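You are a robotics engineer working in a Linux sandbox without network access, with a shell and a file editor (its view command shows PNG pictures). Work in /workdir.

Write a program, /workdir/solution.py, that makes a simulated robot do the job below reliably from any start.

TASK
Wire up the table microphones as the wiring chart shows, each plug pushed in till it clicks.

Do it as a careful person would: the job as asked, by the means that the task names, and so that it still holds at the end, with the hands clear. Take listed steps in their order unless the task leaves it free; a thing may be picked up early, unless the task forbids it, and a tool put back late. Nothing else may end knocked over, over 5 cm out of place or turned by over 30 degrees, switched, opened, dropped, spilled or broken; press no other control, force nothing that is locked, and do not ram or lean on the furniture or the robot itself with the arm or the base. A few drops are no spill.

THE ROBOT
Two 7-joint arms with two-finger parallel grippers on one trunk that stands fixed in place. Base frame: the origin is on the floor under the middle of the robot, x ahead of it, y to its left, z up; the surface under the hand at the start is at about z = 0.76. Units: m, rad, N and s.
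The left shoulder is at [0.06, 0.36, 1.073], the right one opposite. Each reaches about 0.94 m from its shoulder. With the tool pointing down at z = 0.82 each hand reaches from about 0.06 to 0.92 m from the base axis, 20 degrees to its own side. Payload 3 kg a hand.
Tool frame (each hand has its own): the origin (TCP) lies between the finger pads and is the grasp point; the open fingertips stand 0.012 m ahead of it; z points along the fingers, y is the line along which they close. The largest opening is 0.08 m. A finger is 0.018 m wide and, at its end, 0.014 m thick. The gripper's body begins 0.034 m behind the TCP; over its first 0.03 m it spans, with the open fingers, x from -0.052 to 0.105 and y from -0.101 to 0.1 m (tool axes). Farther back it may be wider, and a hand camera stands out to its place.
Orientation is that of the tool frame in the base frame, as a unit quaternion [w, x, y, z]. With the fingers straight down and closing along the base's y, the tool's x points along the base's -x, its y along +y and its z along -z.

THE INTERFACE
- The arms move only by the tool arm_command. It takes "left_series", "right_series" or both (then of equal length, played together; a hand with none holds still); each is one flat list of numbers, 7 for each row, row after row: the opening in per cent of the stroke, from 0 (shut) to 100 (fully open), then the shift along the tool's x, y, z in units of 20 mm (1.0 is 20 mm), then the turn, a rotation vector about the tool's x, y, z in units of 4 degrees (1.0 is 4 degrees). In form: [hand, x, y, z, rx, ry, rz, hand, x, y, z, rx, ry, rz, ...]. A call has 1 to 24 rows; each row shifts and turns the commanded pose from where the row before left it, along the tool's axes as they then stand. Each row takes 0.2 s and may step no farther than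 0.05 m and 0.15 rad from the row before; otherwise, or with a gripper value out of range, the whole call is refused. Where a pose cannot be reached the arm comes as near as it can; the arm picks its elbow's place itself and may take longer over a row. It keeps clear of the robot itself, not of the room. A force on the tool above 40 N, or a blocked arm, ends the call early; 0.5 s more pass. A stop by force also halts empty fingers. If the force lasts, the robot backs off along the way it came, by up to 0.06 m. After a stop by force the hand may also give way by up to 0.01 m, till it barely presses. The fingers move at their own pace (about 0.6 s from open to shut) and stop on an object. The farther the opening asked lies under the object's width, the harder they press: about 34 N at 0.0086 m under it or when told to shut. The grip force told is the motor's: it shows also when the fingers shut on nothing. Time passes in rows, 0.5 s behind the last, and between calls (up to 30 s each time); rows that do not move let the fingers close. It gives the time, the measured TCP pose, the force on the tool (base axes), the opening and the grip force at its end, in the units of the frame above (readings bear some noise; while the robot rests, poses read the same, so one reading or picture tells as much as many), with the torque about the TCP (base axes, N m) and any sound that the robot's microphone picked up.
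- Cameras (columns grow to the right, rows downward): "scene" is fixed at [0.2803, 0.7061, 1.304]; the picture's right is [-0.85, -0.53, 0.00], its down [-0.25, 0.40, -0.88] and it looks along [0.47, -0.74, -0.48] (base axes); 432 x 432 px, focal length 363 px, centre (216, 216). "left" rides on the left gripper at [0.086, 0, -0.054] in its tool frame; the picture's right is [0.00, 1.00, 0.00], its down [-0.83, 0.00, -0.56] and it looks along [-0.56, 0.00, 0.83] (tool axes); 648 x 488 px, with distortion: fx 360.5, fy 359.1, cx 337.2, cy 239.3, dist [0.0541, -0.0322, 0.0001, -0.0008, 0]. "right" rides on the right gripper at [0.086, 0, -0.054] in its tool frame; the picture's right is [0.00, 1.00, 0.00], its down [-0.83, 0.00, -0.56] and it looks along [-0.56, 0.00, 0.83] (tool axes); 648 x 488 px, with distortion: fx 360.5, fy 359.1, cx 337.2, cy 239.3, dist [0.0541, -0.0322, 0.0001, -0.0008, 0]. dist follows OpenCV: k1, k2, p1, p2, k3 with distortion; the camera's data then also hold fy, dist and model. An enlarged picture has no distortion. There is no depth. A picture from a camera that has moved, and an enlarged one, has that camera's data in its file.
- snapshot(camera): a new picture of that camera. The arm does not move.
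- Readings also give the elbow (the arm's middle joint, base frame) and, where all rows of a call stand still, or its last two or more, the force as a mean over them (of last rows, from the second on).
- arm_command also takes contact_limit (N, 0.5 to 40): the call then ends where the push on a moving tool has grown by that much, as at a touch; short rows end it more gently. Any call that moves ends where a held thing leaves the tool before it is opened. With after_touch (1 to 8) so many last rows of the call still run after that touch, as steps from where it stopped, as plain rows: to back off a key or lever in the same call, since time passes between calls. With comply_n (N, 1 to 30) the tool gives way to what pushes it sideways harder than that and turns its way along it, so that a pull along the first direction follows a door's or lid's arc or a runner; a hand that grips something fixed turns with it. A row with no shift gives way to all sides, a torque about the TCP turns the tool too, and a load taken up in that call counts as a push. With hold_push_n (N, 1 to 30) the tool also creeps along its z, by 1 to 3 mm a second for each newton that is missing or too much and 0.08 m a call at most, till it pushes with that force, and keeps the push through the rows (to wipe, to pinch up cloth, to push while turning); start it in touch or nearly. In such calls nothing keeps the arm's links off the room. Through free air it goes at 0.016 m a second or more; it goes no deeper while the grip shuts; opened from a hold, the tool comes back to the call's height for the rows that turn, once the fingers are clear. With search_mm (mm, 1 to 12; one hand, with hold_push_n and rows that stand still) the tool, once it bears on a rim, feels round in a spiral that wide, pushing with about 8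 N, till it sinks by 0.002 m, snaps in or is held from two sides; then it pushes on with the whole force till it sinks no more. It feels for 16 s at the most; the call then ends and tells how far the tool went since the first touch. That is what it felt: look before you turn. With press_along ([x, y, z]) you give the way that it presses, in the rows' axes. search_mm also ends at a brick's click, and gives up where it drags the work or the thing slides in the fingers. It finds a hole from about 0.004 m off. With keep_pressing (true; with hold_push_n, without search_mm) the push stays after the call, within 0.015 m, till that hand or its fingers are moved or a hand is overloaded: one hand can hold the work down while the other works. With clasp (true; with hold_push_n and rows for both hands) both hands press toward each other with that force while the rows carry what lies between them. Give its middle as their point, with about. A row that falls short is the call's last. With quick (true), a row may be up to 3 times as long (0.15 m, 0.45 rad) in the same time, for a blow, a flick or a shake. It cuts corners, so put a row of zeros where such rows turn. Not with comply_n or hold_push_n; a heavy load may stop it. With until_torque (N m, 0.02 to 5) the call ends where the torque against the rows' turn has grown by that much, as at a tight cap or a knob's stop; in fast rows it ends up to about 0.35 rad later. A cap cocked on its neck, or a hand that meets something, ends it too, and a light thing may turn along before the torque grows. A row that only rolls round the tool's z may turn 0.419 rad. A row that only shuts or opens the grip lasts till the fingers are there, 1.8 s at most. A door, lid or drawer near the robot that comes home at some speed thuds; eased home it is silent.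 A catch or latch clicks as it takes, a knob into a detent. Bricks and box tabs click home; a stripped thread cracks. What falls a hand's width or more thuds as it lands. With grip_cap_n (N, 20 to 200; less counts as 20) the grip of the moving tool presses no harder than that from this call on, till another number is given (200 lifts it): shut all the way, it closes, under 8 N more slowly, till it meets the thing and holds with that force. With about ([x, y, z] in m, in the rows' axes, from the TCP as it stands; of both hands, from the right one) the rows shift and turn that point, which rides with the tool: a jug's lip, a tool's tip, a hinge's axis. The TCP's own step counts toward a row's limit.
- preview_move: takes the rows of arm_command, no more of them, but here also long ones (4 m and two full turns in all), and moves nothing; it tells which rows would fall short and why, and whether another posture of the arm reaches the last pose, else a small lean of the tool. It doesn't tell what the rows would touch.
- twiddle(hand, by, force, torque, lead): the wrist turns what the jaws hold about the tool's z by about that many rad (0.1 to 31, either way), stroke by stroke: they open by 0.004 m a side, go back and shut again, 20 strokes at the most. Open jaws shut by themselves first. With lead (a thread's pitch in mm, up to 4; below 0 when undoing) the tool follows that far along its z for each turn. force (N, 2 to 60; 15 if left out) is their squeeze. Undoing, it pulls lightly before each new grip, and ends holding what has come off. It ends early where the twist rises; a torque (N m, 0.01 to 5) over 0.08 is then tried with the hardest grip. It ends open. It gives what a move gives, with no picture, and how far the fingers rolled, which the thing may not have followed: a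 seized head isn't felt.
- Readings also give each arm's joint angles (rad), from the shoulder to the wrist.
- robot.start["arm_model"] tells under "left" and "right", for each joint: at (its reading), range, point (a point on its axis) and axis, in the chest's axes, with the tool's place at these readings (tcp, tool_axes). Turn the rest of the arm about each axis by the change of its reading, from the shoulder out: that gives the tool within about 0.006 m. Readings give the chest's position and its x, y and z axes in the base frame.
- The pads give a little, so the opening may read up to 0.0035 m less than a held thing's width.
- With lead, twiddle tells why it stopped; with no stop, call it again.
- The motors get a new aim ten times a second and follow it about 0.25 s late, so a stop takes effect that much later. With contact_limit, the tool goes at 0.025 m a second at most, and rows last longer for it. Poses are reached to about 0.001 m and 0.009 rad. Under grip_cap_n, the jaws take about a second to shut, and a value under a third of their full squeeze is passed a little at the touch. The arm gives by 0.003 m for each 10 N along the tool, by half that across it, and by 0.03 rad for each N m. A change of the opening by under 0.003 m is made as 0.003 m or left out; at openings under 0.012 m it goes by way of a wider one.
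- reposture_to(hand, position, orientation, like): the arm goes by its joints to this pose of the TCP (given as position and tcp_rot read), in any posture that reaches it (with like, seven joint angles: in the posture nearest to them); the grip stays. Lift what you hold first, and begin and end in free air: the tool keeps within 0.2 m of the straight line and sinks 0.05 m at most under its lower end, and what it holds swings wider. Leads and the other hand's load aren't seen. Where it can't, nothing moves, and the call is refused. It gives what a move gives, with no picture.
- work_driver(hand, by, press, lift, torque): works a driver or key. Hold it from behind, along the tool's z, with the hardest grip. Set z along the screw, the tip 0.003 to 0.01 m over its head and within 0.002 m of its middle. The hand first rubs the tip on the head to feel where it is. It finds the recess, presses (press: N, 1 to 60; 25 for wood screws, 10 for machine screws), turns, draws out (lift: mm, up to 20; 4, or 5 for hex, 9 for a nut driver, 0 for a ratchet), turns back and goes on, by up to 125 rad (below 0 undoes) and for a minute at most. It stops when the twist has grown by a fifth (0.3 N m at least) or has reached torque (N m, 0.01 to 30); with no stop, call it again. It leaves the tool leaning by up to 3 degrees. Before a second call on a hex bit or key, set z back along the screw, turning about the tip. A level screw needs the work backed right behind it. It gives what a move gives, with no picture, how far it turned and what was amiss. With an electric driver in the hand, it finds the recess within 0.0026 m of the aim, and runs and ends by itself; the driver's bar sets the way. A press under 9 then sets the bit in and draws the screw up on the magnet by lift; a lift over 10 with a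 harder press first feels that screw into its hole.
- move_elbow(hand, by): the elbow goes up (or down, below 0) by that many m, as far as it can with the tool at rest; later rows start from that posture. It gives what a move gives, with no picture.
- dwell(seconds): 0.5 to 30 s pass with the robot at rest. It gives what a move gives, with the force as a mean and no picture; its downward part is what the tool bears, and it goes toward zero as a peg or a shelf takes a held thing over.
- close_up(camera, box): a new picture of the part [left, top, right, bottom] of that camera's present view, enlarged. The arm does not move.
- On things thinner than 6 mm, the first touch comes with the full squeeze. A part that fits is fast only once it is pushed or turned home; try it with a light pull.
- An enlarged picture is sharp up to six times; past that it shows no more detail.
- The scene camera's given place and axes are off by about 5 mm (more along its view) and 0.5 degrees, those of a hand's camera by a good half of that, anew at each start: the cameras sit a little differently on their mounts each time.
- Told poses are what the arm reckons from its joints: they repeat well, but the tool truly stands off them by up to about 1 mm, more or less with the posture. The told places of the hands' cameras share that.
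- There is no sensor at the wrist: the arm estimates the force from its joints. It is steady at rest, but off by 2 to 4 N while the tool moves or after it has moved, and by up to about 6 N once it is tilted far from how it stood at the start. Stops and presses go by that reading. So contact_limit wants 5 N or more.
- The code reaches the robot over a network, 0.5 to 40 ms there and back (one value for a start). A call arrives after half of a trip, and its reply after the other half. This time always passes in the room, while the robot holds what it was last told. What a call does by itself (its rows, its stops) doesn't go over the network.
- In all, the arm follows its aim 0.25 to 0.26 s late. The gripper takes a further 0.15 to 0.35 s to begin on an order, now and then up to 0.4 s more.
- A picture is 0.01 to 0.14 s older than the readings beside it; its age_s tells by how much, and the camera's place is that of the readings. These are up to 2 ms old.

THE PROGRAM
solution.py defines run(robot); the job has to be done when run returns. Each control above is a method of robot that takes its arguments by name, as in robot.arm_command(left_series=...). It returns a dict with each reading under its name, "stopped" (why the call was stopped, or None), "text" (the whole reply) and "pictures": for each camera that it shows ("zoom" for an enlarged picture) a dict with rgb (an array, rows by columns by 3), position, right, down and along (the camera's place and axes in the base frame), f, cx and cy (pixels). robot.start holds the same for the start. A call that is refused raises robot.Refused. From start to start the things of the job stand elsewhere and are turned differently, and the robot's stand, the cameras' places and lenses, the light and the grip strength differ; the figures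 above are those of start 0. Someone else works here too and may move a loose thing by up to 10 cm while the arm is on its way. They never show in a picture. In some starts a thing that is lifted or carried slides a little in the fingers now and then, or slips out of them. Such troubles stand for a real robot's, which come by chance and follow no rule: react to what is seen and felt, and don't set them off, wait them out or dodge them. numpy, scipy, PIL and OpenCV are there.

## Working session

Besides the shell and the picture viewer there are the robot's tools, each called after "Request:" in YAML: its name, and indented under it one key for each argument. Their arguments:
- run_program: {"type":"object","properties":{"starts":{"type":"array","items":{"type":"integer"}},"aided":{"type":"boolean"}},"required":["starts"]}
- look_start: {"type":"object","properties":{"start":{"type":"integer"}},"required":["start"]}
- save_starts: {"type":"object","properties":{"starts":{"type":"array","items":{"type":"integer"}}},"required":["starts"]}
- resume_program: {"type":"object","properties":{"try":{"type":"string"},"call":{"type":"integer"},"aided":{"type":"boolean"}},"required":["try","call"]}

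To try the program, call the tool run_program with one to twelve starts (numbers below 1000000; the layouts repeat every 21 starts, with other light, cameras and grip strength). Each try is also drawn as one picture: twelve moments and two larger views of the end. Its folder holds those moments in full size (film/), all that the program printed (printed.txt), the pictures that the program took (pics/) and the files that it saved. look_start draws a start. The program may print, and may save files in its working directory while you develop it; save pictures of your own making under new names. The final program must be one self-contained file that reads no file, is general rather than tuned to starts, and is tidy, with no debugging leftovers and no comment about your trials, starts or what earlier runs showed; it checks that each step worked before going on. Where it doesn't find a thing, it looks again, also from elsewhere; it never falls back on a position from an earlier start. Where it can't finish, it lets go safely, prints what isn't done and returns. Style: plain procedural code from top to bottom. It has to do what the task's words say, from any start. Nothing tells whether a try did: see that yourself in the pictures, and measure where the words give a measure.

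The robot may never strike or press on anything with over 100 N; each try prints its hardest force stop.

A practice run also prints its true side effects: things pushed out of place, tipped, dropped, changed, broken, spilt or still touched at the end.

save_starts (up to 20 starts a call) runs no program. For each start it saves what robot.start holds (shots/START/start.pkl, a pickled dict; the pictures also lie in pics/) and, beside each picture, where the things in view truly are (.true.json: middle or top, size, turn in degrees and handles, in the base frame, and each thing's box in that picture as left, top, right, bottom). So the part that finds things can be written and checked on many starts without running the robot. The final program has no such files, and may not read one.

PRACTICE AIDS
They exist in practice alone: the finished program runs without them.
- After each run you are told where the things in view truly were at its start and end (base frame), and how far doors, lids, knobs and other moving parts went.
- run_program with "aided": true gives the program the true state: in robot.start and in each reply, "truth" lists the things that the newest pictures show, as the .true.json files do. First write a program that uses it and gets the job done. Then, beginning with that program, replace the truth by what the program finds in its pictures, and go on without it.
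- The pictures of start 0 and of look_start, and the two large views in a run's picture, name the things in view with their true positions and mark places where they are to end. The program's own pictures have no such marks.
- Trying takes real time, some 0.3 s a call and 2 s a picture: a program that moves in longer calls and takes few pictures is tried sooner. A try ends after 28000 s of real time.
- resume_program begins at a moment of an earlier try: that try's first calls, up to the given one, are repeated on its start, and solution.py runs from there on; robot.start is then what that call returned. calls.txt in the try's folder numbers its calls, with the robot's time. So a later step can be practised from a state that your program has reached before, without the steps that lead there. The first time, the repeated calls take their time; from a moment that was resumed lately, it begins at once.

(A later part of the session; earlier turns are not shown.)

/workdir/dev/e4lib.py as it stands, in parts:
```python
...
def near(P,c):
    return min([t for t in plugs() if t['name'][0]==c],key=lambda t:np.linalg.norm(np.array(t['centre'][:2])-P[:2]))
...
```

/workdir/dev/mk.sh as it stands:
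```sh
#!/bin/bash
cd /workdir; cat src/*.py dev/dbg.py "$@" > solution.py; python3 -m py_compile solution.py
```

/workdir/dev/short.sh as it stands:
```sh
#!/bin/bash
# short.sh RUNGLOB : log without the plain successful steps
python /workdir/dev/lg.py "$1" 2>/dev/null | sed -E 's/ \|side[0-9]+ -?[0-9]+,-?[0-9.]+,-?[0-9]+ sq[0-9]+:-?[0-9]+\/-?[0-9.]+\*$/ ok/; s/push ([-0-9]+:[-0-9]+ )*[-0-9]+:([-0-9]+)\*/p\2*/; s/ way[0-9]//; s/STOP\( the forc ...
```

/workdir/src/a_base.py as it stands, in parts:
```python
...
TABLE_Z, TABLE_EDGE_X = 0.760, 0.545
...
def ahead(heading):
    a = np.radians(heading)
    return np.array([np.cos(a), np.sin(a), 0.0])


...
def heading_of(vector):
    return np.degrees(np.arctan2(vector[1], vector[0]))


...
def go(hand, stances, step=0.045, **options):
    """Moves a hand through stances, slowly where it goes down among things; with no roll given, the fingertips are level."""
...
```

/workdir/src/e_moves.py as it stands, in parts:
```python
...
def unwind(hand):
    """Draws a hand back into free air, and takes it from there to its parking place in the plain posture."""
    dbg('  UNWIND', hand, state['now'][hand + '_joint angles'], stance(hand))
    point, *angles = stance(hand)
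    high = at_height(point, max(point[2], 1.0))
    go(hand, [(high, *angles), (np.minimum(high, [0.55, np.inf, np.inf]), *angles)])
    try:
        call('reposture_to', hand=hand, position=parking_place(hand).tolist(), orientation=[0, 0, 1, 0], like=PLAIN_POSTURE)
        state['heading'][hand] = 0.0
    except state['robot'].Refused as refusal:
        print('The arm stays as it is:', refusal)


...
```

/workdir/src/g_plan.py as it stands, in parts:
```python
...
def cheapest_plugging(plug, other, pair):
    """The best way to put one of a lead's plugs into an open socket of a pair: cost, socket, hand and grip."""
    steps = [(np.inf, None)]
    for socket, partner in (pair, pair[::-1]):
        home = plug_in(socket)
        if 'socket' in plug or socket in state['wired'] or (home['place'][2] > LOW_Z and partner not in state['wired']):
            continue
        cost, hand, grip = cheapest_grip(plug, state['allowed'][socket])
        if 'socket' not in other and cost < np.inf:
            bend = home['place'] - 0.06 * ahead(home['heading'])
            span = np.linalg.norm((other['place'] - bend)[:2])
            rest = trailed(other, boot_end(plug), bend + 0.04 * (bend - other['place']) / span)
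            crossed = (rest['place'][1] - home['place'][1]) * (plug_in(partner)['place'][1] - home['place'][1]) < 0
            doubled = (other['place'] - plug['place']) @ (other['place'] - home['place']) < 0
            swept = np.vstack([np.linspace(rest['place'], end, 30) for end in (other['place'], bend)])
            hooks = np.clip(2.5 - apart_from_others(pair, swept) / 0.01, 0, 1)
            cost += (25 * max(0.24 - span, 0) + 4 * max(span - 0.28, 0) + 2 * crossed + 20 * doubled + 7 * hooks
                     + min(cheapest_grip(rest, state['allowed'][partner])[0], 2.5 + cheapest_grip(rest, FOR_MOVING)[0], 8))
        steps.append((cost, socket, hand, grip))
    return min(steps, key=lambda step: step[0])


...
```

```bash
cd /workdir && python3 - <<'EOF'
def sub(f, a, b):
    s = open(f).read(); assert s.count(a) == 1, (f, a, s.count(a)); open(f, 'w').write(s.replace(a, b))
sub('src/e_moves.py', """    go(hand, [(high, *angles), (np.minimum(high, [0.55, np.inf, np.inf]), *angles)])
    try:
""", """    if go(hand, [(high, *angles), (np.minimum(high, [0.55, np.inf, np.inf]), *angles)])['stopped']:
        return
    try:
""")
sub('src/g_plan.py', """            crossed = (""", """            # The stiff cord shoves a plug that lies too near.
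            shove = max(0.22 - span, 0)
            rest['place'] = rest['place'] + 0.7 * shove * ahead(heading_of(other['place'] - bend))
            falls = shove > 0.01 and rest['place'][0] - 0.5 * shove < TABLE_EDGE_X + 0.055
            crossed = (""")
sub('src/g_plan.py', "cost += (25 * max(0.24 - span, 0) + 4 * max(span - 0.28, 0) + 2 * crossed + 20 * doubled + 7 * hooks",
 "cost += (25 * max(0.24 - span, 0) + 40 * shove + 4 * max(span - 0.28, 0) + 2 * crossed + 20 * doubled + 7 * hooks + 12 * falls")
EOF
sed -n 60,100p dev/t_sim.py; time python3 dev/t_sim.py 0,1,2,3,4,5,6,7,8,9,10,11,12,13,14,15,16,17,18,19 v/b.png 2>&1 | cut -c1-200
```

```text
cost=[0]; tc=g['take_cheapest']
def take(steps): cost[0]=min(s[0] for s in steps); return tc(steps)
g.update(scan_table=scan,find_leads=find,half_seen_leads=lambda *a:[],move_plug=move_plug,move_lead=move_lead,rake=rake,plug_up=plug_up,take_cheapest=take)
def draw(label):
    mid=np.mean([u['place'][1] for u in S['units'].values()]); px=lambda p:(int((mid+.82-p[1])/0.003),int((0.88-p[0])/0.003))
    im=np.zeros((120,535,3),np.uint8); cv2.rectangle(im,px([1,mid+.8]),px([.548,mid-.76]),(40,40,40),-1)
    for u in S['units'].values():
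        a=[u['place']+k*u['size'][1]/2*g['leftward'](u['heading'])+d*u['size'][0]*g['ahead'](u['heading']) for k,d in ((-1,0),(1,0),(1,1),(-1,1))]
        cv2.fillConvexPoly(im,np.array([px(p) for p in a]),(110,110,110))
    for ch in W:
        cv2.polylines(im,[np.array([px(p) for p in ch['P']])],False,COL[ch['colour']],1,cv2.LINE_AA)
        for p in lead(ch)['plugs']: cv2.line(im,px(p['place']-.011*g['ahead'](p['heading'])),px(p['place']+.015*g['ahead'](p['heading'])),COL[ch['colour']],3)
    cv2.putText(im,label,(4,16),0,0.5,(0,255,0),1); return im
ims=[]
for s in map(int,sys.argv[1].split(',')):
    LAY=s; units=layout(g,s)[1]; W=[chain(l) for l in pickle.load(open(f'/workdir/dev/cache/leads{s}.pkl','rb'))]
    if len(W)<6: continue
    for u in units.values(): u['first place']=u['place']
    S.update(units=units,wired=[],failed=[],working='left',snags=0); g['note_obstacles'](); out=[]; t0=time.time()
    for k,pair in enumerate(g['CHART']):
        g['wire'](pair); out.append('|')
    print(s,len(S['wired']),' '.join(out),round(time.time()-t0),flush=True)
sheet(ims,3,out=sys.argv[2] if len(sys.argv)>2 else '/workdir/v/a.png')
1 12 hrL5 hwLtr8 hbLr12 [L8] kb12 hwL12 mbLr6 [L0] | hbR4 hbRr4 [R0] [R0] | [R0] [R0] | [R1] [R0] | hwL6 [L3] [L0] | [L3] [L0] | 10
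2 12 hrL5 hwL5 hbLr13 [L9] kb11 hwL8 [L1] | hbR4 hbRt1 hbRtr5 [R0] [R0] | [R1] [R0] | [R1] [R0] | hwL6 [L3] [L0] | [L3] [L0] | 8
3 12 hrL5 hwLr7 [L4] [L1] | hbR3 [R0] [R0] | hbR2 [R0] [R0] | [R1] [R0] | [L3] [L0] | [L4] [L0] | 6
4 12 hrL2 hwLt2 hbLr6 [L2] [L1] | hbR4 hbRr4 [R0] [R0] | hbR1 [R1] [R0] | [R0] [R0] | [L3] [L0] | [L3] [L0] | 7
5 12 hrL5 hwLt6 kb16 [L9] kb10 [L3] | hbRr4 [R0] [R0] | hbR4 hbR3 [R0] [R0] | [R1] [R0] | [L3] [L0] | [L3] [L0] | 12
6 12 hwL9 hrL11 hbLt7 [L3] [L1] | hbRr5 [R1] hbR6 [R0] | hbRr5 [R0] [R0] | [R1] [R0] | hwL6 [L3] [L0] | hrL6 [L3] [L0] | 10
7 12 hwL5 hrL5 hbRr12 [R4] [R9] | hbRr4 [R0] [R0] | hbR4 [R0] [R0] | [R1] [R0] | [L3] [L0] | [L3] [L0] | 5
8 12 hrL5 hwL6 kb14 [L8] kb7 [L2] | hbR3 [R0] [R0] | hbRt8 hbRt4 [R0] [R0] | [R1] [R0] | [L3] [L0] | [L3] [L0] | 8
9 12 hwLt3 hrLt6 [L1] [L0] | hbRr8 kb12 hbR5 [R0] [R0] | hbR1 [R1] [R0] | [R1] [R0] | [L4] [L0] | [L4] [L0] | 9
10 12 hwL6 hrLt4 hbRr11 [R4] [L1] | hbR4 hbRt4 [R0] [R0] | hbR4 hbRr4 [R0] [R0] | [R1] [R0] | hwL4 [L1] [L0] | [L3] [L0] | 12
11 12 hrL2 hwL5 hbLr8 [L1] [L7] | hbR4 [R2] [R0] | hbRt4 [R0] [R0] | [R1] [R0] | [L4] [L0] | [L3] [L0] | 7
12 12 hrL5 hwL5 hbLtr6 [L1] [L0] | hbRr9 hbRr4 [R0] [R0] | hbR1 [R1] [R0] | [R0] [R0] | [L3] [L0] | [L3] [L0] | 8
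13 12 hrL9 hwL5 kb15 [L11] kb8 kb10 [L9] | hbR0 kb14 [R5] [R3] | hbR0 [R0] [R0] | [R1] [R0] | hrL5 [L3] [L0] | [L3] [L0] | 7
14 12 hrL2 hwLt3 hbLtr6 [L1] [L1] | hbR3 [R0] [R0] | hbRt9 hbR3 [R0] [R0] | [R1] [R0] | [L3] [L0] | [L4] [L0] | 10
15 12 hrLr6 hwLt7 hbL4 [L1] [L0] | hbR7 [R1] [R0] | [R1] [R0] | [R1] [R0] | [L3] [L0] | [L3] [L0] | 4
16 12 hrL3 hwLtr5 hbLr6 [L2] [L1] | hbRt6 hbRt9 [R4] mbRr6 hbR5 [R0] | hbR3 [R0] [R0] | [R1] [R0] | [L3] [L0] | [L3] [L0] | 10
17 12 hrL7 hwL7 kb14 hbLr7 [L2] [L1] | hbR3 [R0] [R0] | hbR1 hbRr4 [R0] [R0] | [R1] [R0] | hrL8 hwL4 [L1] [L0] | hrL6 [L3] [L0] | 12
18 12 hwL5 hrL5 hbL5 [L2] [L1] | hbR4 hbRtr5 [R0] [R0] | hbRr4 [R0] [R0] | [R1] [R0] | [L3] [L0] | [L3] [L0] | 9
19 12 hrL5 hwL5 kb14 hbL6 [L2] [L2] | hbR4 hbR3 [R0] [R0] | hbRtr5 [R0] [R0] | [R1] [R0] | [L4] [L0] | [L4] [L0] | 17
real	2m55.600s
user	2m54.761s
sys	0m0.459s
```

```bash
cd /workdir && dev/mk.sh
```

```text
(no output)
```

Request:
run_program:
  starts: [126,38,30,34,124,22,23,27]

```text
start 126: the program ran to its end; ended at 961 s after 644 calls; force stops 0; side effects: none; picture: runs/061_start126/film.png
truly, at the start (base frame, m): red audio lead middle [0.609, 0.162, 0.763]; red audio plug middle [0.624, 0.326, 0.766], turned -5.0 degrees; red audio plug middle [0.594, -0.002, 0.766], turned 175.0 degrees; white usb lead middle [0.705, 0.183, 0.763]; white usb plug middle [0.761, 0.335, 0.766], turned -20.0 degrees; white usb plug middle [0.648, 0.031, 0.766], turned 160.0 degrees; blue network lead middle [0.733, 0.087, 0.763]; blue network plug middle [0.767, 0.246, 0.766], turned -4.0 degrees; blue network plug middle [0.691, -0.07, 0.766], turned 170.0 degrees; blue network lead middle [0.701, -0.482, 0.763]; blue network plug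 middle [0.725, -0.319, 0.766], turned -9.0 degrees; blue network plug middle [0.677, -0.645, 0.766], turned 171.0 degrees; blue network lead middle [0.609, -0.4, 0.763]; blue network plug middle [0.582, -0.238, 0.766], turned 9.0 degrees; blue network plug middle [0.635, -0.563, 0.766], turned -171.0 degrees; blue network lead middle [0.671, -0.33, 0.763]
truly, at the end (base frame, m): red audio lead middle [0.677, 0.185, 0.802]; red audio plug middle [0.766, 0.166, 0.84], turned -90.0 degrees; red audio plug middle [0.765, 0.218, 0.784], turned -89.0 degrees; white usb lead middle [0.678, 0.092, 0.804]; white usb plug middle [0.764, 0.077, 0.84], turned -90.0 degrees; white usb plug middle [0.764, 0.123, 0.784], turned -89.0 degrees; blue network lead middle [0.687, -0.007, 0.773]; blue network plug middle [0.766, 0.038, 0.784], turned -90.0 degrees; blue network plug middle [0.787, -0.042, 0.784], turned -90.0 degrees; blue network lead middle [0.699, -0.298, 0.773]; blue network plug middle [0.791, -0.255, 0.784], turned -92.0 degrees; blue network plug middle [0.781, -0.355, 0.784], turned -87.0 degrees; blue network lead middle [0.683, -0.444, 0.773]; blue network plug middle [0.782, -0.418, 0.784], turned -92.0 degrees; blue network plug middle [0.759, -0.495, 0.785], turned -91.0 degrees; blue network lead middle [0.699, -0.145, 0.773]
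All leads are plugged in.

start 38: the program ran to its end; ended at 926 s after 648 calls; force stops 1, the hardest at 40 N; side effects: none; picture: runs/061_start38/film.png
truly, at the start (base frame, m): red audio lead middle [0.581, 0.177, 0.764]; red audio plug middle [0.571, 0.339, 0.767], turned 10.0 degrees; red audio plug middle [0.578, 0.013, 0.766], turned -177.0 degrees; white usb lead middle [0.601, 0.295, 0.764]; white usb plug middle [0.61, 0.455, 0.766], turned -7.0 degrees; white usb plug middle [0.643, 0.146, 0.767], turned -147.0 degrees; blue network lead middle [0.718, 0.165, 0.763]; blue network plug middle [0.686, 0.327, 0.766], turned 11.0 degrees; blue network plug middle [0.749, 0.004, 0.766], turned -169.0 degrees; blue network lead middle [0.586, -0.268, 0.763]; blue network plug middle [0.577, -0.103, 0.766], turned 3.0 degrees; blue network plug middle [0.594, -0.432, 0.766], turned -177.0 degrees; blue network lead middle [0.66, -0.185, 0.763]; blue network plug middle [0.651, -0.021, 0.766], turned 3.0 degrees; blue network plug middle [0.668, -0.349, 0.766], turned -177.0 degrees; blue network lead middle [0.721, -0.307, 0.763]
truly, at the end (base frame, m): red audio lead middle [0.649, 0.328, 0.801]; red audio plug middle [0.739, 0.324, 0.84], turned -79.0 degrees; red audio plug middle [0.73, 0.376, 0.784], turned -79.0 degrees; white usb lead middle [0.666, 0.237, 0.803]; white usb plug middle [0.754, 0.237, 0.84], turned -80.0 degrees; white usb plug middle [0.745, 0.282, 0.784], turned -78.0 degrees; blue network lead middle [0.685, 0.142, 0.773]; blue network plug middle [0.763, 0.199, 0.784], turned -80.0 degrees; blue network plug middle [0.783, 0.121, 0.784], turned -87.0 degrees; blue network lead middle [0.692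, -0.301, 0.773]; blue network plug middle [0.783, -0.258, 0.784], turned -95.0 degrees; blue network plug middle [0.775, -0.36, 0.784], turned -87.0 degrees; blue network lead middle [0.691, 0.021, 0.773]; blue network plug middle [0.784, 0.058, 0.784], turned -91.0 degrees; blue network plug middle [0.773, -0.034, 0.784], turned -90.0 degrees; blue network lead middle [0.69, -0.142, 0.773]
All leads are plugged in.

start 30: the program ran to its end; ended at 949 s after 603 calls; force stops 0; side effects: none; picture: runs/061_start30/film.png
truly, at the start (base frame, m): red audio lead middle [0.668, -0.048, 0.765]; red audio plug middle [0.625, 0.112, 0.766], turned 13.0 degrees; red audio plug middle [0.697, -0.21, 0.766], turned -178.0 degrees; white usb lead middle [0.7, 0.06, 0.763]; white usb plug middle [0.645, 0.213, 0.766], turned 20.0 degrees; white usb plug middle [0.755, -0.093, 0.766], turned -160.0 degrees; blue network lead middle [0.671, 0.009, 0.764]; blue network plug middle [0.696, 0.171, 0.767], turned -8.0 degrees; blue network plug middle [0.646, -0.154, 0.766], turned 174.0 degrees; blue network lead middle [0.606, -0.403, 0.763]; blue network plug middle [0.6, -0.238, 0.766], turned 2.0 degrees; blue network plug middle [0.612, -0.567, 0.766], turned -178.0 degrees; blue network lead middle [0.746, -0.366, 0.763]; blue network plug middle [0.751, -0.202, 0.766], turned -2.0 degrees; blue network plug middle [0.741, -0.531, 0.766], turned 178.0 degrees; blue network lead middle [0.731, -0.436, 0.765]
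truly, at the end (base frame, m): red audio lead middle [0.723, 0.216, 0.803]; red audio plug middle [0.81, 0.189, 0.84], turned -95.0 degrees; red audio plug middle [0.814, 0.241, 0.784], turned -95.0 degrees; white usb lead middle [0.715, 0.124, 0.804]; white usb plug middle [0.8, 0.101, 0.84], turned -96.0 degrees; white usb plug middle [0.804, 0.146, 0.784], turned -95.0 degrees; blue network lead middle [0.706, 0.014, 0.773]; blue network plug middle [0.798, 0.062, 0.784], turned -96.0 degrees; blue network plug middle [0.789, -0.033, 0.784], turned -88.0 degrees; blue network lead middle [0.703, -0.142, 0.773]; blue network plug middle [0.789, -0.097, 0.784], turned -89.0 degrees; blue network plug middle [0.794, -0.193, 0.784], turned -88.0 degrees; blue network lead middle [0.711, -0.303, 0.773]; blue network plug middle [0.793, -0.255, 0.784], turned -93.0 degrees; blue network plug middle [0.805, -0.353, 0.784], turned -84.0 degrees; blue network lead middle [0.706, -0.453, 0.773]
All leads are plugged in.

start 34: the program ran to its end; ended at 1179 s after 777 calls; force stops 3, the hardest at 59 N; side effects: none; picture: runs/061_start34/film.png
truly, at the start (base frame, m): red audio lead middle [0.613, 0.093, 0.763]; red audio plug middle [0.625, 0.258, 0.766], turned -2.0 degrees; red audio plug middle [0.597, -0.071, 0.766], turned 175.0 degrees; white usb lead middle [0.633, 0.181, 0.763]; white usb plug middle [0.629, 0.343, 0.766], turned 5.0 degrees; white usb plug middle [0.635, 0.018, 0.766], turned -179.0 degrees; blue network lead middle [0.721, 0.097, 0.763]; blue network plug middle [0.68, 0.256, 0.766], turned 14.0 degrees; blue network plug middle [0.761, -0.063, 0.766], turned -166.0 degrees; blue network lead middle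 [0.592, -0.38, 0.763]; blue network plug middle [0.586, -0.216, 0.766], turned 2.0 degrees; blue network plug middle [0.598, -0.545, 0.766], turned -178.0 degrees; blue network lead middle [0.644, -0.288, 0.763]; blue network plug middle [0.65, -0.123, 0.766], turned -2.0 degrees; blue network plug middle [0.637, -0.452, 0.766], turned 178.0 degrees; blue network lead middle [0.75, -0.307, 0.763]
truly, at the end (base frame, m): red audio lead middle [0.66, 0.23, 0.801]; red audio plug middle [0.749, 0.215, 0.84], turned -87.0 degrees; red audio plug middle [0.747, 0.267, 0.784], turned -87.0 degrees; white usb lead middle [0.664, 0.139, 0.804]; white usb plug middle [0.751, 0.126, 0.84], turned -88.0 degrees; white usb plug middle [0.749, 0.171, 0.784], turned -86.0 degrees; blue network lead middle [0.685, 0.034, 0.773]; blue network plug middle [0.754, 0.087, 0.784], turned -89.0 degrees; blue network plug middle [0.79, 0.016, 0.784], turned -87.0 degrees; blue network lead middle [0.706, -0.253, 0.773]; blue network plug middle [0.789, -0.204, 0.784], turned -92.0 degrees; blue network plug middle [0.798, -0.305, 0.784], turned -82.0 degrees; blue network lead middle [0.704, -0.402, 0.773]; blue network plug middle [0.803, -0.367, 0.784], turned -88.0 degrees; blue network plug middle [0.779, -0.463, 0.784], turned -95.0 degrees; blue network lead middle [0.71, -0.081, 0.775]
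All leads are plugged in.

start 124: the program ran to its end; ended at 1064 s after 670 calls; force stops 1, the hardest at 40 N; side effects: none; picture: runs/061_start124/film.png
truly, at the start (base frame, m): red audio lead middle [0.612, 0.135, 0.763]; red audio plug middle [0.632, 0.299, 0.766], turned -7.0 degrees; red audio plug middle [0.591, -0.029, 0.766], turned 173.0 degrees; white usb lead middle [0.67, 0.193, 0.763]; white usb plug middle [0.693, 0.354, 0.766], turned -8.0 degrees; white usb plug middle [0.648, 0.032, 0.766], turned 172.0 degrees; blue network lead middle [0.725, 0.173, 0.763]; blue network plug middle [0.734, 0.337, 0.766], turned -3.0 degrees; blue network plug middle [0.715, 0.009, 0.766], turned 177.0 degrees; blue network lead middle [0.595, -0.311, 0.763]; blue network plug middle [0.581, -0.147, 0.766], turned 5.0 degrees; blue network plug middle [0.608, -0.475, 0.766], turned -175.0 degrees; blue network lead middle [0.756, -0.373, 0.763]; blue network plug middle [0.733, -0.21, 0.766], turned 8.0 degrees; blue network plug middle [0.779, -0.536, 0.766], turned -172.0 degrees; blue network lead middle [0.714, -0.312, 0.763]
truly, at the end (base frame, m): red audio lead middle [0.701, 0.23, 0.802]; red audio plug middle [0.792, 0.225, 0.84], turned -81.0 degrees; red audio plug middle [0.783, 0.277, 0.784], turned -81.0 degrees; white usb lead middle [0.715, 0.14, 0.803]; white usb plug middle [0.803, 0.138, 0.839], turned -83.0 degrees; white usb plug middle [0.796, 0.182, 0.784], turned -80.0 degrees; blue network lead middle [0.703, 0.053, 0.773]; blue network plug middle [0.811, 0.099, 0.784], turned -82.0 degrees; blue network plug middle [0.768, 0.01, 0.784], turned -84.0 degrees; blue network lead middle [0.729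, -0.399, 0.773]; blue network plug middle [0.801, -0.357, 0.784], turned -89.0 degrees; blue network plug middle [0.835, -0.443, 0.784], turned -98.0 degrees; blue network lead middle [0.691, -0.095, 0.773]; blue network plug middle [0.771, -0.052, 0.784], turned -89.0 degrees; blue network plug middle [0.788, -0.142, 0.784], turned -89.0 degrees; blue network lead middle [0.704, -0.247, 0.773]
All leads are plugged in.

start 22: the program ran to its end; ended at 1014 s after 687 calls; force stops 1, the hardest at 40 N; side effects: none; picture: runs/061_start22/film.png
truly, at the start (base frame, m): red audio lead middle [0.607, 0.075, 0.763]; red audio plug middle [0.603, 0.24, 0.766], turned 1.0 degrees; red audio plug middle [0.611, -0.09, 0.766], turned -179.0 degrees; white usb lead middle [0.685, 0.107, 0.763]; white usb plug middle [0.648, 0.265, 0.766], turned 8.0 degrees; white usb plug middle [0.736, -0.047, 0.766], turned -163.0 degrees; blue network lead middle [0.706, 0.009, 0.765]; blue network plug middle [0.701, 0.172, 0.766], turned 9.0 degrees; blue network plug middle [0.686, -0.154, 0.766], turned 171.0 degrees; blue network lead middle [0.731, -0.312, 0.763]; blue network plug middle [0.724, -0.148, 0.766], turned 1.0 degrees; blue network plug middle [0.743, -0.477, 0.766], turned -176.0 degrees; blue network lead middle [0.608, -0.391, 0.763]; blue network plug middle [0.58, -0.229, 0.766], turned 10.0 degrees; blue network plug middle [0.637, -0.553, 0.766], turned -170.0 degrees; blue network lead middle [0.715, -0.415, 0.763]
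truly, at the end (base frame, m): red audio lead middle [0.656, 0.163, 0.8]; red audio plug middle [0.747, 0.167, 0.84], turned -74.0 degrees; red audio plug middle [0.733, 0.217, 0.784], turned -74.0 degrees; white usb lead middle [0.683, 0.073, 0.803]; white usb plug middle [0.77, 0.081, 0.84], turned -74.0 degrees; white usb plug middle [0.757, 0.125, 0.784], turned -73.0 degrees; blue network lead middle [0.687, -0.002, 0.773]; blue network plug middle [0.782, 0.045, 0.784], turned -75.0 degrees; blue network plug middle [0.77, -0.04, 0.784], turned -88.0 degrees; blue network lead middle [0.706, -0.156, 0.773]; blue network plug middle [0.773, -0.103, 0.784], turned -90.0 degrees; blue network plug middle [0.813, -0.197, 0.784], turned -85.0 degrees; blue network lead middle [0.736, -0.457, 0.774]; blue network plug middle [0.813, -0.42, 0.784], turned -90.0 degrees; blue network plug middle [0.836, -0.511, 0.784], turned -105.0 degrees; blue network lead middle [0.725, -0.305, 0.773]
All leads are plugged in.

start 23: the program ran to its end; ended at 978 s after 669 calls; force stops 3, the hardest at 40 N; side effects: none; picture: runs/061_start23/film.png
truly, at the start (base frame, m): red audio lead middle [0.627, -0.005, 0.763]; red audio plug middle [0.613, 0.159, 0.766], turned 5.0 degrees; red audio plug middle [0.64, -0.169, 0.766], turned -175.0 degrees; white usb lead middle [0.654, 0.076, 0.763]; white usb plug middle [0.662, 0.238, 0.766], turned -3.0 degrees; white usb plug middle [0.646, -0.086, 0.766], turned 177.0 degrees; blue network lead middle [0.699, 0.061, 0.763]; blue network plug middle [0.701, 0.225, 0.766], turned -1.0 degrees; blue network plug middle [0.698, -0.104, 0.766], turned 179.0 degrees; blue network lead middle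 [0.664, -0.371, 0.764]; blue network plug middle [0.722, -0.217, 0.766], turned -20.0 degrees; blue network plug middle [0.606, -0.525, 0.767], turned 160.0 degrees; blue network lead middle [0.628, -0.4, 0.763]; blue network plug middle [0.602, -0.238, 0.766], turned 9.0 degrees; blue network plug middle [0.654, -0.563, 0.766], turned -171.0 degrees; blue network lead middle [0.763, -0.452, 0.763]
truly, at the end (base frame, m): red audio lead middle [0.667, 0.127, 0.803]; red audio plug middle [0.759, 0.12, 0.84], turned -82.0 degrees; red audio plug middle [0.749, 0.171, 0.784], turned -80.0 degrees; white usb lead middle [0.683, 0.034, 0.804]; white usb plug middle [0.771, 0.032, 0.84], turned -82.0 degrees; white usb plug middle [0.763, 0.077, 0.784], turned -79.0 degrees; blue network lead middle [0.696, -0.052, 0.773]; blue network plug middle [0.779, -0.006, 0.784], turned -83.0 degrees; blue network plug middle [0.792, -0.085, 0.784], turned -87.0 degrees; blue network lead middle [0.706, -0.194, 0.773]; blue network plug middle [0.792, -0.147, 0.784], turned -92.0 degrees; blue network plug middle [0.794, -0.245, 0.784], turned -83.0 degrees; blue network lead middle [0.703, -0.515, 0.773]; blue network plug middle [0.779, -0.464, 0.784], turned -92.0 degrees; blue network lead middle [0.701, -0.347, 0.773]; blue network plug middle [0.8, -0.308, 0.784], turned -88.0 degrees
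All leads are plugged in.

start 27: the program ran to its end; ended at 1204 s after 759 calls; force stops 1, the hardest at 40 N; side effects: none; picture: runs/061_start27/film.png
truly, at the start (base frame, m): red audio lead middle [0.62, 0.067, 0.763]; red audio plug middle [0.597, 0.231, 0.766], turned 7.0 degrees; red audio plug middle [0.644, -0.096, 0.766], turned -172.0 degrees; white usb lead middle [0.637, 0.179, 0.765]; white usb plug middle [0.666, 0.338, 0.767], turned -19.0 degrees; white usb plug middle [0.635, 0.017, 0.766], turned -177.0 degrees; blue network lead middle [0.644, 0.25, 0.763]; blue network plug middle [0.608, 0.411, 0.766], turned 9.0 degrees; blue network plug middle [0.68, 0.09, 0.766], turned -169.0 degrees; blue network lead middle [0.669, -0.216, 0.763]; blue network plug middle [0.696, -0.054, 0.766], turned -11.0 degrees; blue network plug middle [0.647, -0.379, 0.766], turned 174.0 degrees; blue network lead middle [0.622, -0.334, 0.763]; blue network plug middle [0.649, -0.172, 0.766], turned -10.0 degrees; blue network plug middle [0.595, -0.496, 0.766], turned 170.0 degrees; blue network lead middle [0.724, -0.332, 0.763]
truly, at the end (base frame, m): white usb lead middle [0.652, 0.208, 0.803]; white usb plug middle [0.737, 0.238, 0.784], turned -86.0 degrees; white usb plug middle [0.738, 0.194, 0.84], turned -91.0 degrees; blue network lead middle [0.675, 0.096, 0.773]; blue network plug middle [0.739, 0.155, 0.784], turned -92.0 degrees; blue network plug middle [0.783, 0.07, 0.784], turned -86.0 degrees; blue network lead middle [0.692, -0.037, 0.773]; blue network plug middle [0.784, 0.008, 0.784], turned -91.0 degrees; blue network plug middle [0.775, -0.094, 0.784], turned -86.0 degrees; blue network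 lead middle [0.68, -0.345, 0.773]; blue network plug middle [0.78, -0.313, 0.784], turned -87.0 degrees; blue network plug middle [0.755, -0.406, 0.784], turned -98.0 degrees; blue network lead middle [0.689, -0.2, 0.773]; blue network plug middle [0.778, -0.157, 0.784], turned -90.0 degrees; blue network plug middle [0.775, -0.25, 0.784], turned -84.0 degrees
All leads are plugged in.
```

```bash
cd /workdir; dev/short.sh '061_*' 150
```

```text
== 061_start124
[21|7|c16] CLEAR hoist red c7 .63,.30,80 L20 > .60,.57,90 |laid [0.6, 0.786, 0.379] swing 50.5
[84|11|c40] CLEAR hoist white c7 .65,.03,-98 L20 > .65,.18,-90 |laid [1.2, 0.23, 0.329] swing 45.5
[143|15|c63] hoist blue c13 .72,.01,-93 L10r > .69,.12,-90 w15.8 |laid [0.4, 1.5, -0.86] swing 72.3
[275|26|c132] LINE L30 c5 @.67,.26,78 t3.8 p16*
[321|34|c168] CLEAR hoist blue c8 .61,-.47,-83 R20 > .60,-.77,-90 |laid [1.2, -0.868, 1.4] swing 10.0
[372|40|c199] hoist blue c10 .74,-.47,-78 R20 > .64,-.58,-90 |laid [-0.6, -0.845, 0.922] swing 50.9
[438|46|c227] hoist blue c11 .73,-.21,97 R10r > .60,.08,90 w16.0 |laid [-0.9, 0.179, 0.286] swing 95.9
[568|61|c295] S1 OUT R20 c0 @.60,.09,104 t6.9 |side65 -1,-0.1,-1 STOP40 ok
[705|80|c399] S3 IN R20 c5 @.63,-.44,-93 t4.8>5.6 ok
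[774|89|c450] S3 OUT R20 c1 @.60,-.44,87 w15.4 t6.6 ok
[1020|123|c634] recorder IN L20 c0 @.61,.49,88 t6.0 p13* |END []
== 061_start126
[19|7|c16] CLEAR hoist white c4 .65,.03,-110 L20 > .66,.09,-90 |laid [1.6, -0.262, 0.298] swing 81.8
[93|11|c41] CLEAR hoist red c7 .60,-.00,-97 L20 > .60,.19,-90 |laid [0.9, 1.3, -0.927] swing 10.0
[140|15|c68] rake c19 L .72,.00 > .67,.01
[159|18|c78] S1 IN L30 c11 @.66,-.07,-92 t3.6>5.1>7.3 ok
[231|25|c125] rake c11 L .71,.12 > .64,.13
[252|28|c135] LINE L30 c6 @.64,.21,80 t6.9 p14*
[305|36|c174] S1 OUT R20 c5 @.65,-.17,102 t8.9 ok
[428|54|c264] CLEAR hoist blue c7 .64,-.56,-78 R20 > .60,-.80,-90 |laid [1.0, -1.8, 0.28] swing 10.0
[475|60|c293] hoist blue c7 .68,-.64,-96 R20 > .64,-.63,-90 |laid [2.5, -1.1, 1.0] swing 64.6
[785|100|c500] USB L30b c5 @.62,.10,-98 t3.3 push 2:16 3:15 3:21 |SHOULDERS p11*
[915|119|c608] recorder IN L20 c0 @.60,.45,86 t5.1 p13* |END []
== 061_start22
[21|7|c16] CLEAR hoist red c9 .61,-.09,-88 L20 > .60,.16,-90 |laid [-0.4, -1.4, 1.6] swing 10.0
[69|11|c42] CLEAR hoist white c14 .65,.27,97 L10rt > .64,.45,90 |laid [1.5, -0.445, 0.046] swing 90.8
[134|15|c64] S1 IN L20 c9 @.67,-.14,-73 t6.2 ok
[195|22|c107] rake c9 L .66,.05 > .61,.05
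[257|33|c152] CLEAR hoist blue c7 .64,-.55,-78 R20 > .60,-.83,-90 |laid [-0.2, -0.714, -0.035] swing 10.0
[308|39|c183] hoist blue c10 .72,-.15,93 R10r > .60,.02,90 |laid [1.0, -0.532, -0.827] swing 75.9
[566|72|c348] S3 IN R20 c0 @.71,-.52,-77 t3.6>4.9>6.6 |side76 1,-0.9,-1 ok
[648|82|c413] S3 OUT R20 c1 @.58,-.50,102 |sock 5,3,-3 t6.8 ok
[716|91|c462] S4 IN R20 c1 @.62,-.65,-107 t6.7 |side95 2,-0.8,-1 STOP40 ok
[794|99|c522] CLEAR hoist red c13 .60,.48,88 L20 > .60,.51,90 |laid [-0.9, 0.413, 1.3] swing 10.0
[918|115|c610] REC L30 c4 @.60,.18,-92 t-1.2 t-1.3 t6.5 p11*
[974|121|c654] recorder IN L20 c0 @.60,.42,77 t6.6 p10* |END []
== 061_start23
[20|7|c16] CLEAR hoist red c8 .64,-.17,-86 L20 > .60,.14,-90 |laid [2.1, -0.465, 1.1] swing 10.0
[67|11|c42] CLEAR hoist white c11 .65,-.09,-93 L20 > .65,.08,-90 |laid [-1.9, 1.2, -0.345] swing 29.2
[128|15|c68] S1 IN L30 c13 @.70,-.10,-90 |hov 0.40 |landed 15.4 |landed 15.6 STOP40 |landed 22.3
[176|22|c99] rake c16 L .71,-.05 > .66,-.06
[196|25|c109] S1 IN L30 c12 @.65,-.11,-96 |hov 0.42 t5.0>5.0>7.1 ok
[267|32|c157] rake c12 L .69,.04 > .62,.05
[286|35|c167] LINE L30 c4 @.64,.14,72 |sock 3,0,0 t7.8 p9*
[335|43|c204] CLEAR hoist blue c8 .66,-.56,-78 R20 > .60,-.91,-90 |laid [-2.1, -1.1, 0.479] swing 10.0
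[382|49|c231] S1 OUT R20 c1 @.70,-.19,16 t6.9 |side53 -1,0.6,0 STOP40*
[437|58|c277] S2 IN R20 c1 @.59,-.37,-107 t3.1>4.1>5.7 |side62 0,0.6,-1 STOP40*
[500|67|c327] hoist blue c9 .75,-.62,-92 R10r > .67,-.78,-90 |laid [0.3, -0.804, 0.659] swing 97.3
[936|125|c634] recorder IN L20 c0 @.60,.39,80 t6.9 p14* |END []
== 061_start27
[23|8|c18] CLEAR hoist white c12 .63,.02,-88 L20 > .69,.55,90 |laid [-0.2, -0.845, 0.064] swing 29.5
[95|13|c49] CLEAR hoist red c16 .60,.23,97 L10t > .72,.55,90 |laid [-2.1, -0.857, -0.596] swing 90.8
[163|18|c72] hoist blue c12 .61,.41,97 L10t > .60,.26,90 |laid [-0.1, -0.707, -0.063] swing 34.5
[332|39|c182] rake c11 R .70,-.12 > .65,-.10
[355|44|c196] S1 OUT R20 c2 @.65,-.04,93 |sock 6,0,-1 t7.7 |side48 1,-0.7,1 STOP40 ok
[443|54|c263] S2 IN R20 c4 @.65,-.24,-88 w15.4 t7.0 ok
[507|63|c309] CLEAR hoist blue c3 .59,-.50,-98 R20 > .60,-.69,-90 |laid [0.7, 0.154, -0.284] swing 13.0
[553|69|c336] hoist blue c9 .73,-.17,90 R10r > .64,-.21,90 w15.8 |laid [-0.3, 0.857, 1.2] swing 66.0
[867|110|c551] CLEAR hoist red c13 .72,.55,88 L20 > .60,.62,90 |laid [0.0, 0.379, 0.513] swing 65.3
[935|115|c580] hoist white c10 .69,.55,88 L20 > .65,.55,90 |laid [-0.4, 1.0, 0.619] swing 45.9
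[997|120|c606] hoist white c14 .65,.55,87 L20 > .64,.52,90 |laid [-1.6, 0.945, 0.163] swing 22.6
[1048|125|c630] USB L30 c5 @.64,.19,-88 t3.7 p11*
[1163|146|c724] recorder IN L20 c0 @.62,.57,74 t5.9 p16* |END []
== 061_start30
[20|7|c16] CLEAR hoist red c4 .63,.11,102 L10t > .60,.52,90 |laid [-1.0, -0.22, 0.091] swing 164.7
[93|11|c40] CLEAR hoist white c9 .65,.21,108 L10t > .65,.45,90 |hov 0.36 |laid [1.1, -0.389, -0.184] swing 118.8
[274|30|c142] CLEAR hoist blue c9 .70,-.60,-100 R10r > .65,-.73,-90 |laid [0.4, -0.272, 0.589] swing 87.5
[345|36|c168] hoist blue c10 .74,-.53,-90 R10r > .69,-.66,-90 |laid [-0.7, 0.971, -1.3] swing 83.3
[417|42|c197] S1 OUT R20 c10 @.60,-.24,93 t5.7 ok
[478|51|c242] S2 IN R20 c1 @.62,-.34,-97 |sock 3,0,0 t3.7>4.6>5.4>7.7 ok
[541|60|c291] S2 OUT R20 c5 @.69,-.33,87 t5.2>5.1>7.5 ok
[668|78|c386] S3 OUT R20 c1 @.65,-.40,88 |sock 3,0,0 t4.8>6.0 ok
[862|106|c534] REC L30 c5 @.60,.19,-92 t1.5 p14*
[902|112|c565] recorder IN L20 c0 @.61,.46,102 t5.2 p12* |END []
== 061_start34
[23|7|c16] CLEAR hoist red c12 .63,.26,87 L20 > .60,.56,90 |laid [-2.7, -0.669, -0.593] swing 76.1
[94|11|c42] CLEAR hoist white c8 .63,.34,93 L10t > .64,.46,90 |laid [-0.5, -0.381, -0.135] swing 23.9
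[144|15|c63] rake c15 L .75,.03 > .70,.02
[163|18|c73] rake c18 L .70,.10 > .61,.11
[185|21|c83] LINE L30 c13 @.67,.25,48 t4.5 p12*
[225|27|c115] rake c19 L .62,-.08 > .65,-.03
[244|30|c125] rake c19 L .64,-.04 > .62,-.08
[263|33|c135] rake c21 L .60,-.08 > .64,-.04
[284|36|c145]
[306|44|c162]
[330|52|c179]
[348|57|c190] CLEAR hoist blue c4 .64,-.45,-93 R20 > .64,-.85,-90 |laid [1.5, 0.626, -1.0] swing 20.9
[400|63|c218] hoist blue c11 .73,-.47,-93 R10rt > .69,-.62,-90 |laid [0.4, -0.042, -0.0081] swing 90.3
[472|69|c247] S2 IN R20 c5 @.69,-.28,86 t8.1 ok
[532|78|c290] S1 OUT R20 c1 @.67,-.40,-82 |sock -0,0,4 t6.9 ok
[659|96|c382] S3 IN R20 c0 @.61,-.43,-103 t5.9 |side100 0,1.3,0 STOP40*
[728|105|c433] S3 OUT R20 c1 @.64,-.52,88 |sock 3,2,-2 t7.6 ok
[792|114|c479] S4 IN R20 c0 @.64,-.61,-97 t7.3 |side118 1,0.0,-0 STOP40 ok
[872|122|c538] USB L30 c6 @.59,.14,-112 t3.3 p12*
[998|140|c637] recorder IN L20 c0 @.60,.49,82 |sock -3,0,-0 t3.5 push 4:12 4:17 5:20 |SHOULDERS push 1:20 2:22 2:22 STOP59 |TAP -2.6 25.0 True
[1070|151|c704] S1 IN L30 c18 @.69,-.08,-33 |sock 5,-1,0 |hov 0.40 |landed 9.0 |hov 0.14
[1094|157|c721] rake c15 L .63,-.06 > .68,.04
[1114|160|c731] S1 IN L30b c7 @.75,.00,0 t7.7 |side164 -2,0.2,0* |END []
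== 061_start38
[23|8|c18] CLEAR hoist white c11 .64,.15,-57 L20 > .64,.28,-90 |laid [0.4, 0.581, -0.923] swing 10.0
[70|13|c43] CLEAR hoist red c8 .58,.02,-102 L20 > .60,.35,-90 |laid [0.0, -0.154, 0.974] swing 10.0
[118|18|c71] rake c18 L .71,.28 > .61,.24
[143|22|c84] hoist blue c17 .75,.01,-50 L10r > .61,-.15,-90 w15.6 |laid [-0.9, 0.69, 0.23] swing 11.5
[186|27|c107] LINE L30 c6 @.61,.18,93 t8.1 p13*
[299|42|c189] S1 OUT R20 c9 @.65,-.02,94 t6.8 ok
[427|58|c281] CLEAR hoist blue c5 .59,-.43,-86 R20 > .60,-.68,-90 |laid [1.4, -0.41, 0.988] swing 10.0
[472|63|c307] S2 OUT R20 c5 @.69,-.15,102 t7.8 ok
[535|71|c351] rake c5 R .70,-.27 > .65,-.28
[678|91|c448] S4 IN R20 c0 @.61,-.49,-98 t8.2 |side95 1,1.3,-1 STOP40 ok
[754|100|c508] USB L30 c6 @.59,.27,-107 t3.4 p10*
[882|121|c610] recorder IN L20 c0 @.60,.59,76 t2.7 p18* |END []
```

View /workdir/runs/061_start27/film.png

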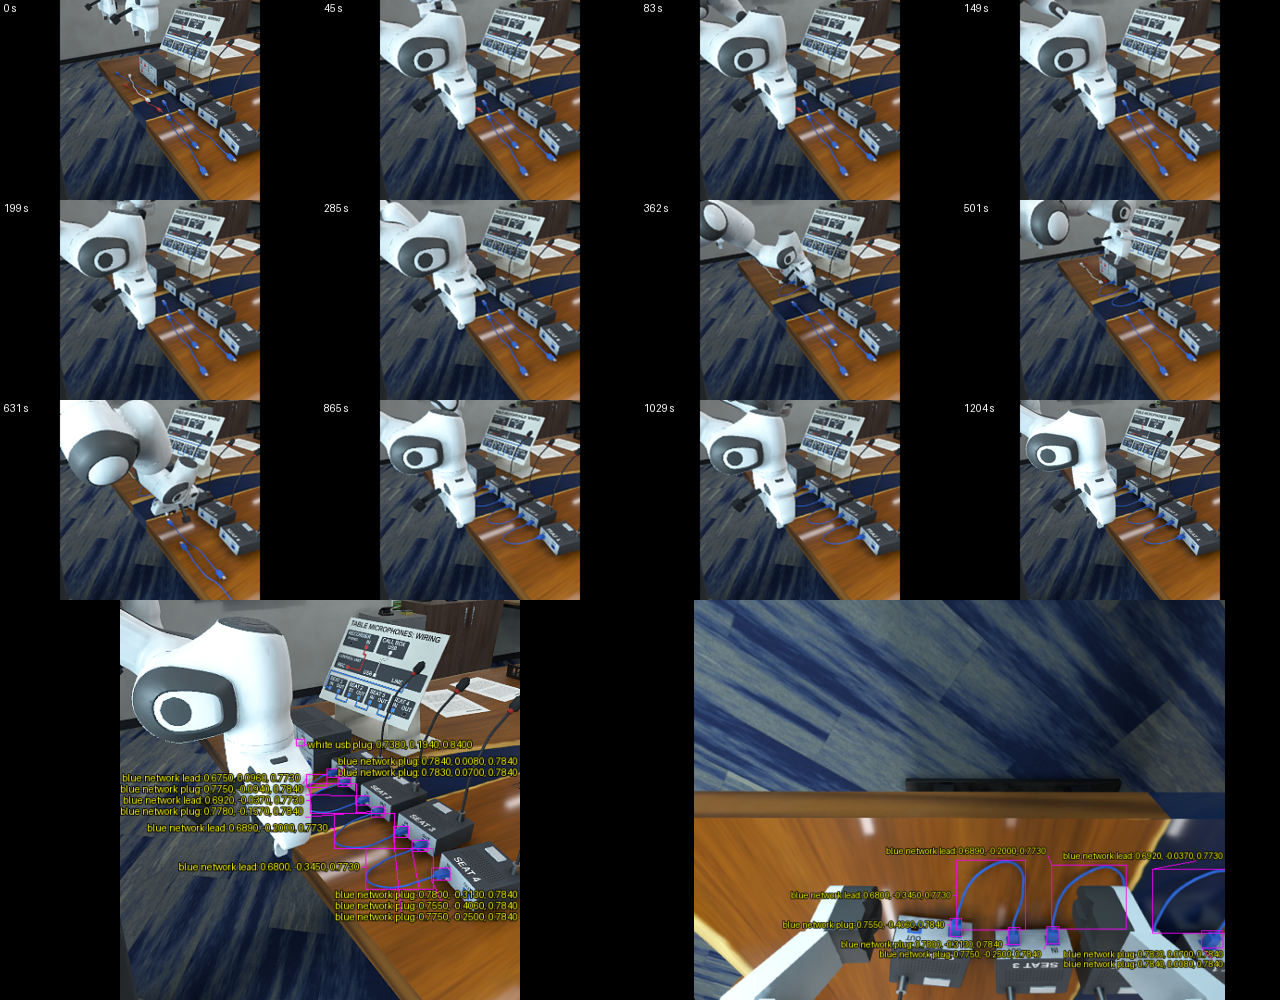

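```bash
cd /workdir && cat dev/shm.py | head -20; a=""; for s in 126 38 30 34 124 22 23 27; do n=$(ls runs/061_start$s | grep _end.pkl | tail -4 | sed -E 's/v0*([0-9]+)_.*/\1/' | tr '\n' ',' | sed 's/,$//'); a="$a 061_start$s:$n"; done; python3 dev/shm.py 8 0.36 $a; cp v/a.png v/ends.png; python3 dev/maps2.py 2 0.7 061_start34:15,18,21,27,30,33,36,151
```

```text
# shm.py cols scale run:n,n,n run:n ...
import sys; sys.path.insert(0,'/workdir/dev')
from off import *
import numpy as np, cv2, os
ims=[]
for a in sys.argv[3:]:
    r,ns=a.split(':')
    for n in ns.split(','):
        f=glob.glob(f'/workdir/runs/*{r}/v{int(n):03d}_*.pkl'); f=sorted(f)[-1]
        v=pickle.load(open(f,'rb')); im=np.ascontiguousarray(v['rgb'][::-1,::-1]); cv2.putText(im,f"{r} {os.path.basename(f)[:-4]} t{v['t']:.0f}",(4,480),0,0.7,(0,255,0),2); ims.append(im)
sheet(ims,int(sys.argv[1]),scale=float(sys.argv[2]))
```

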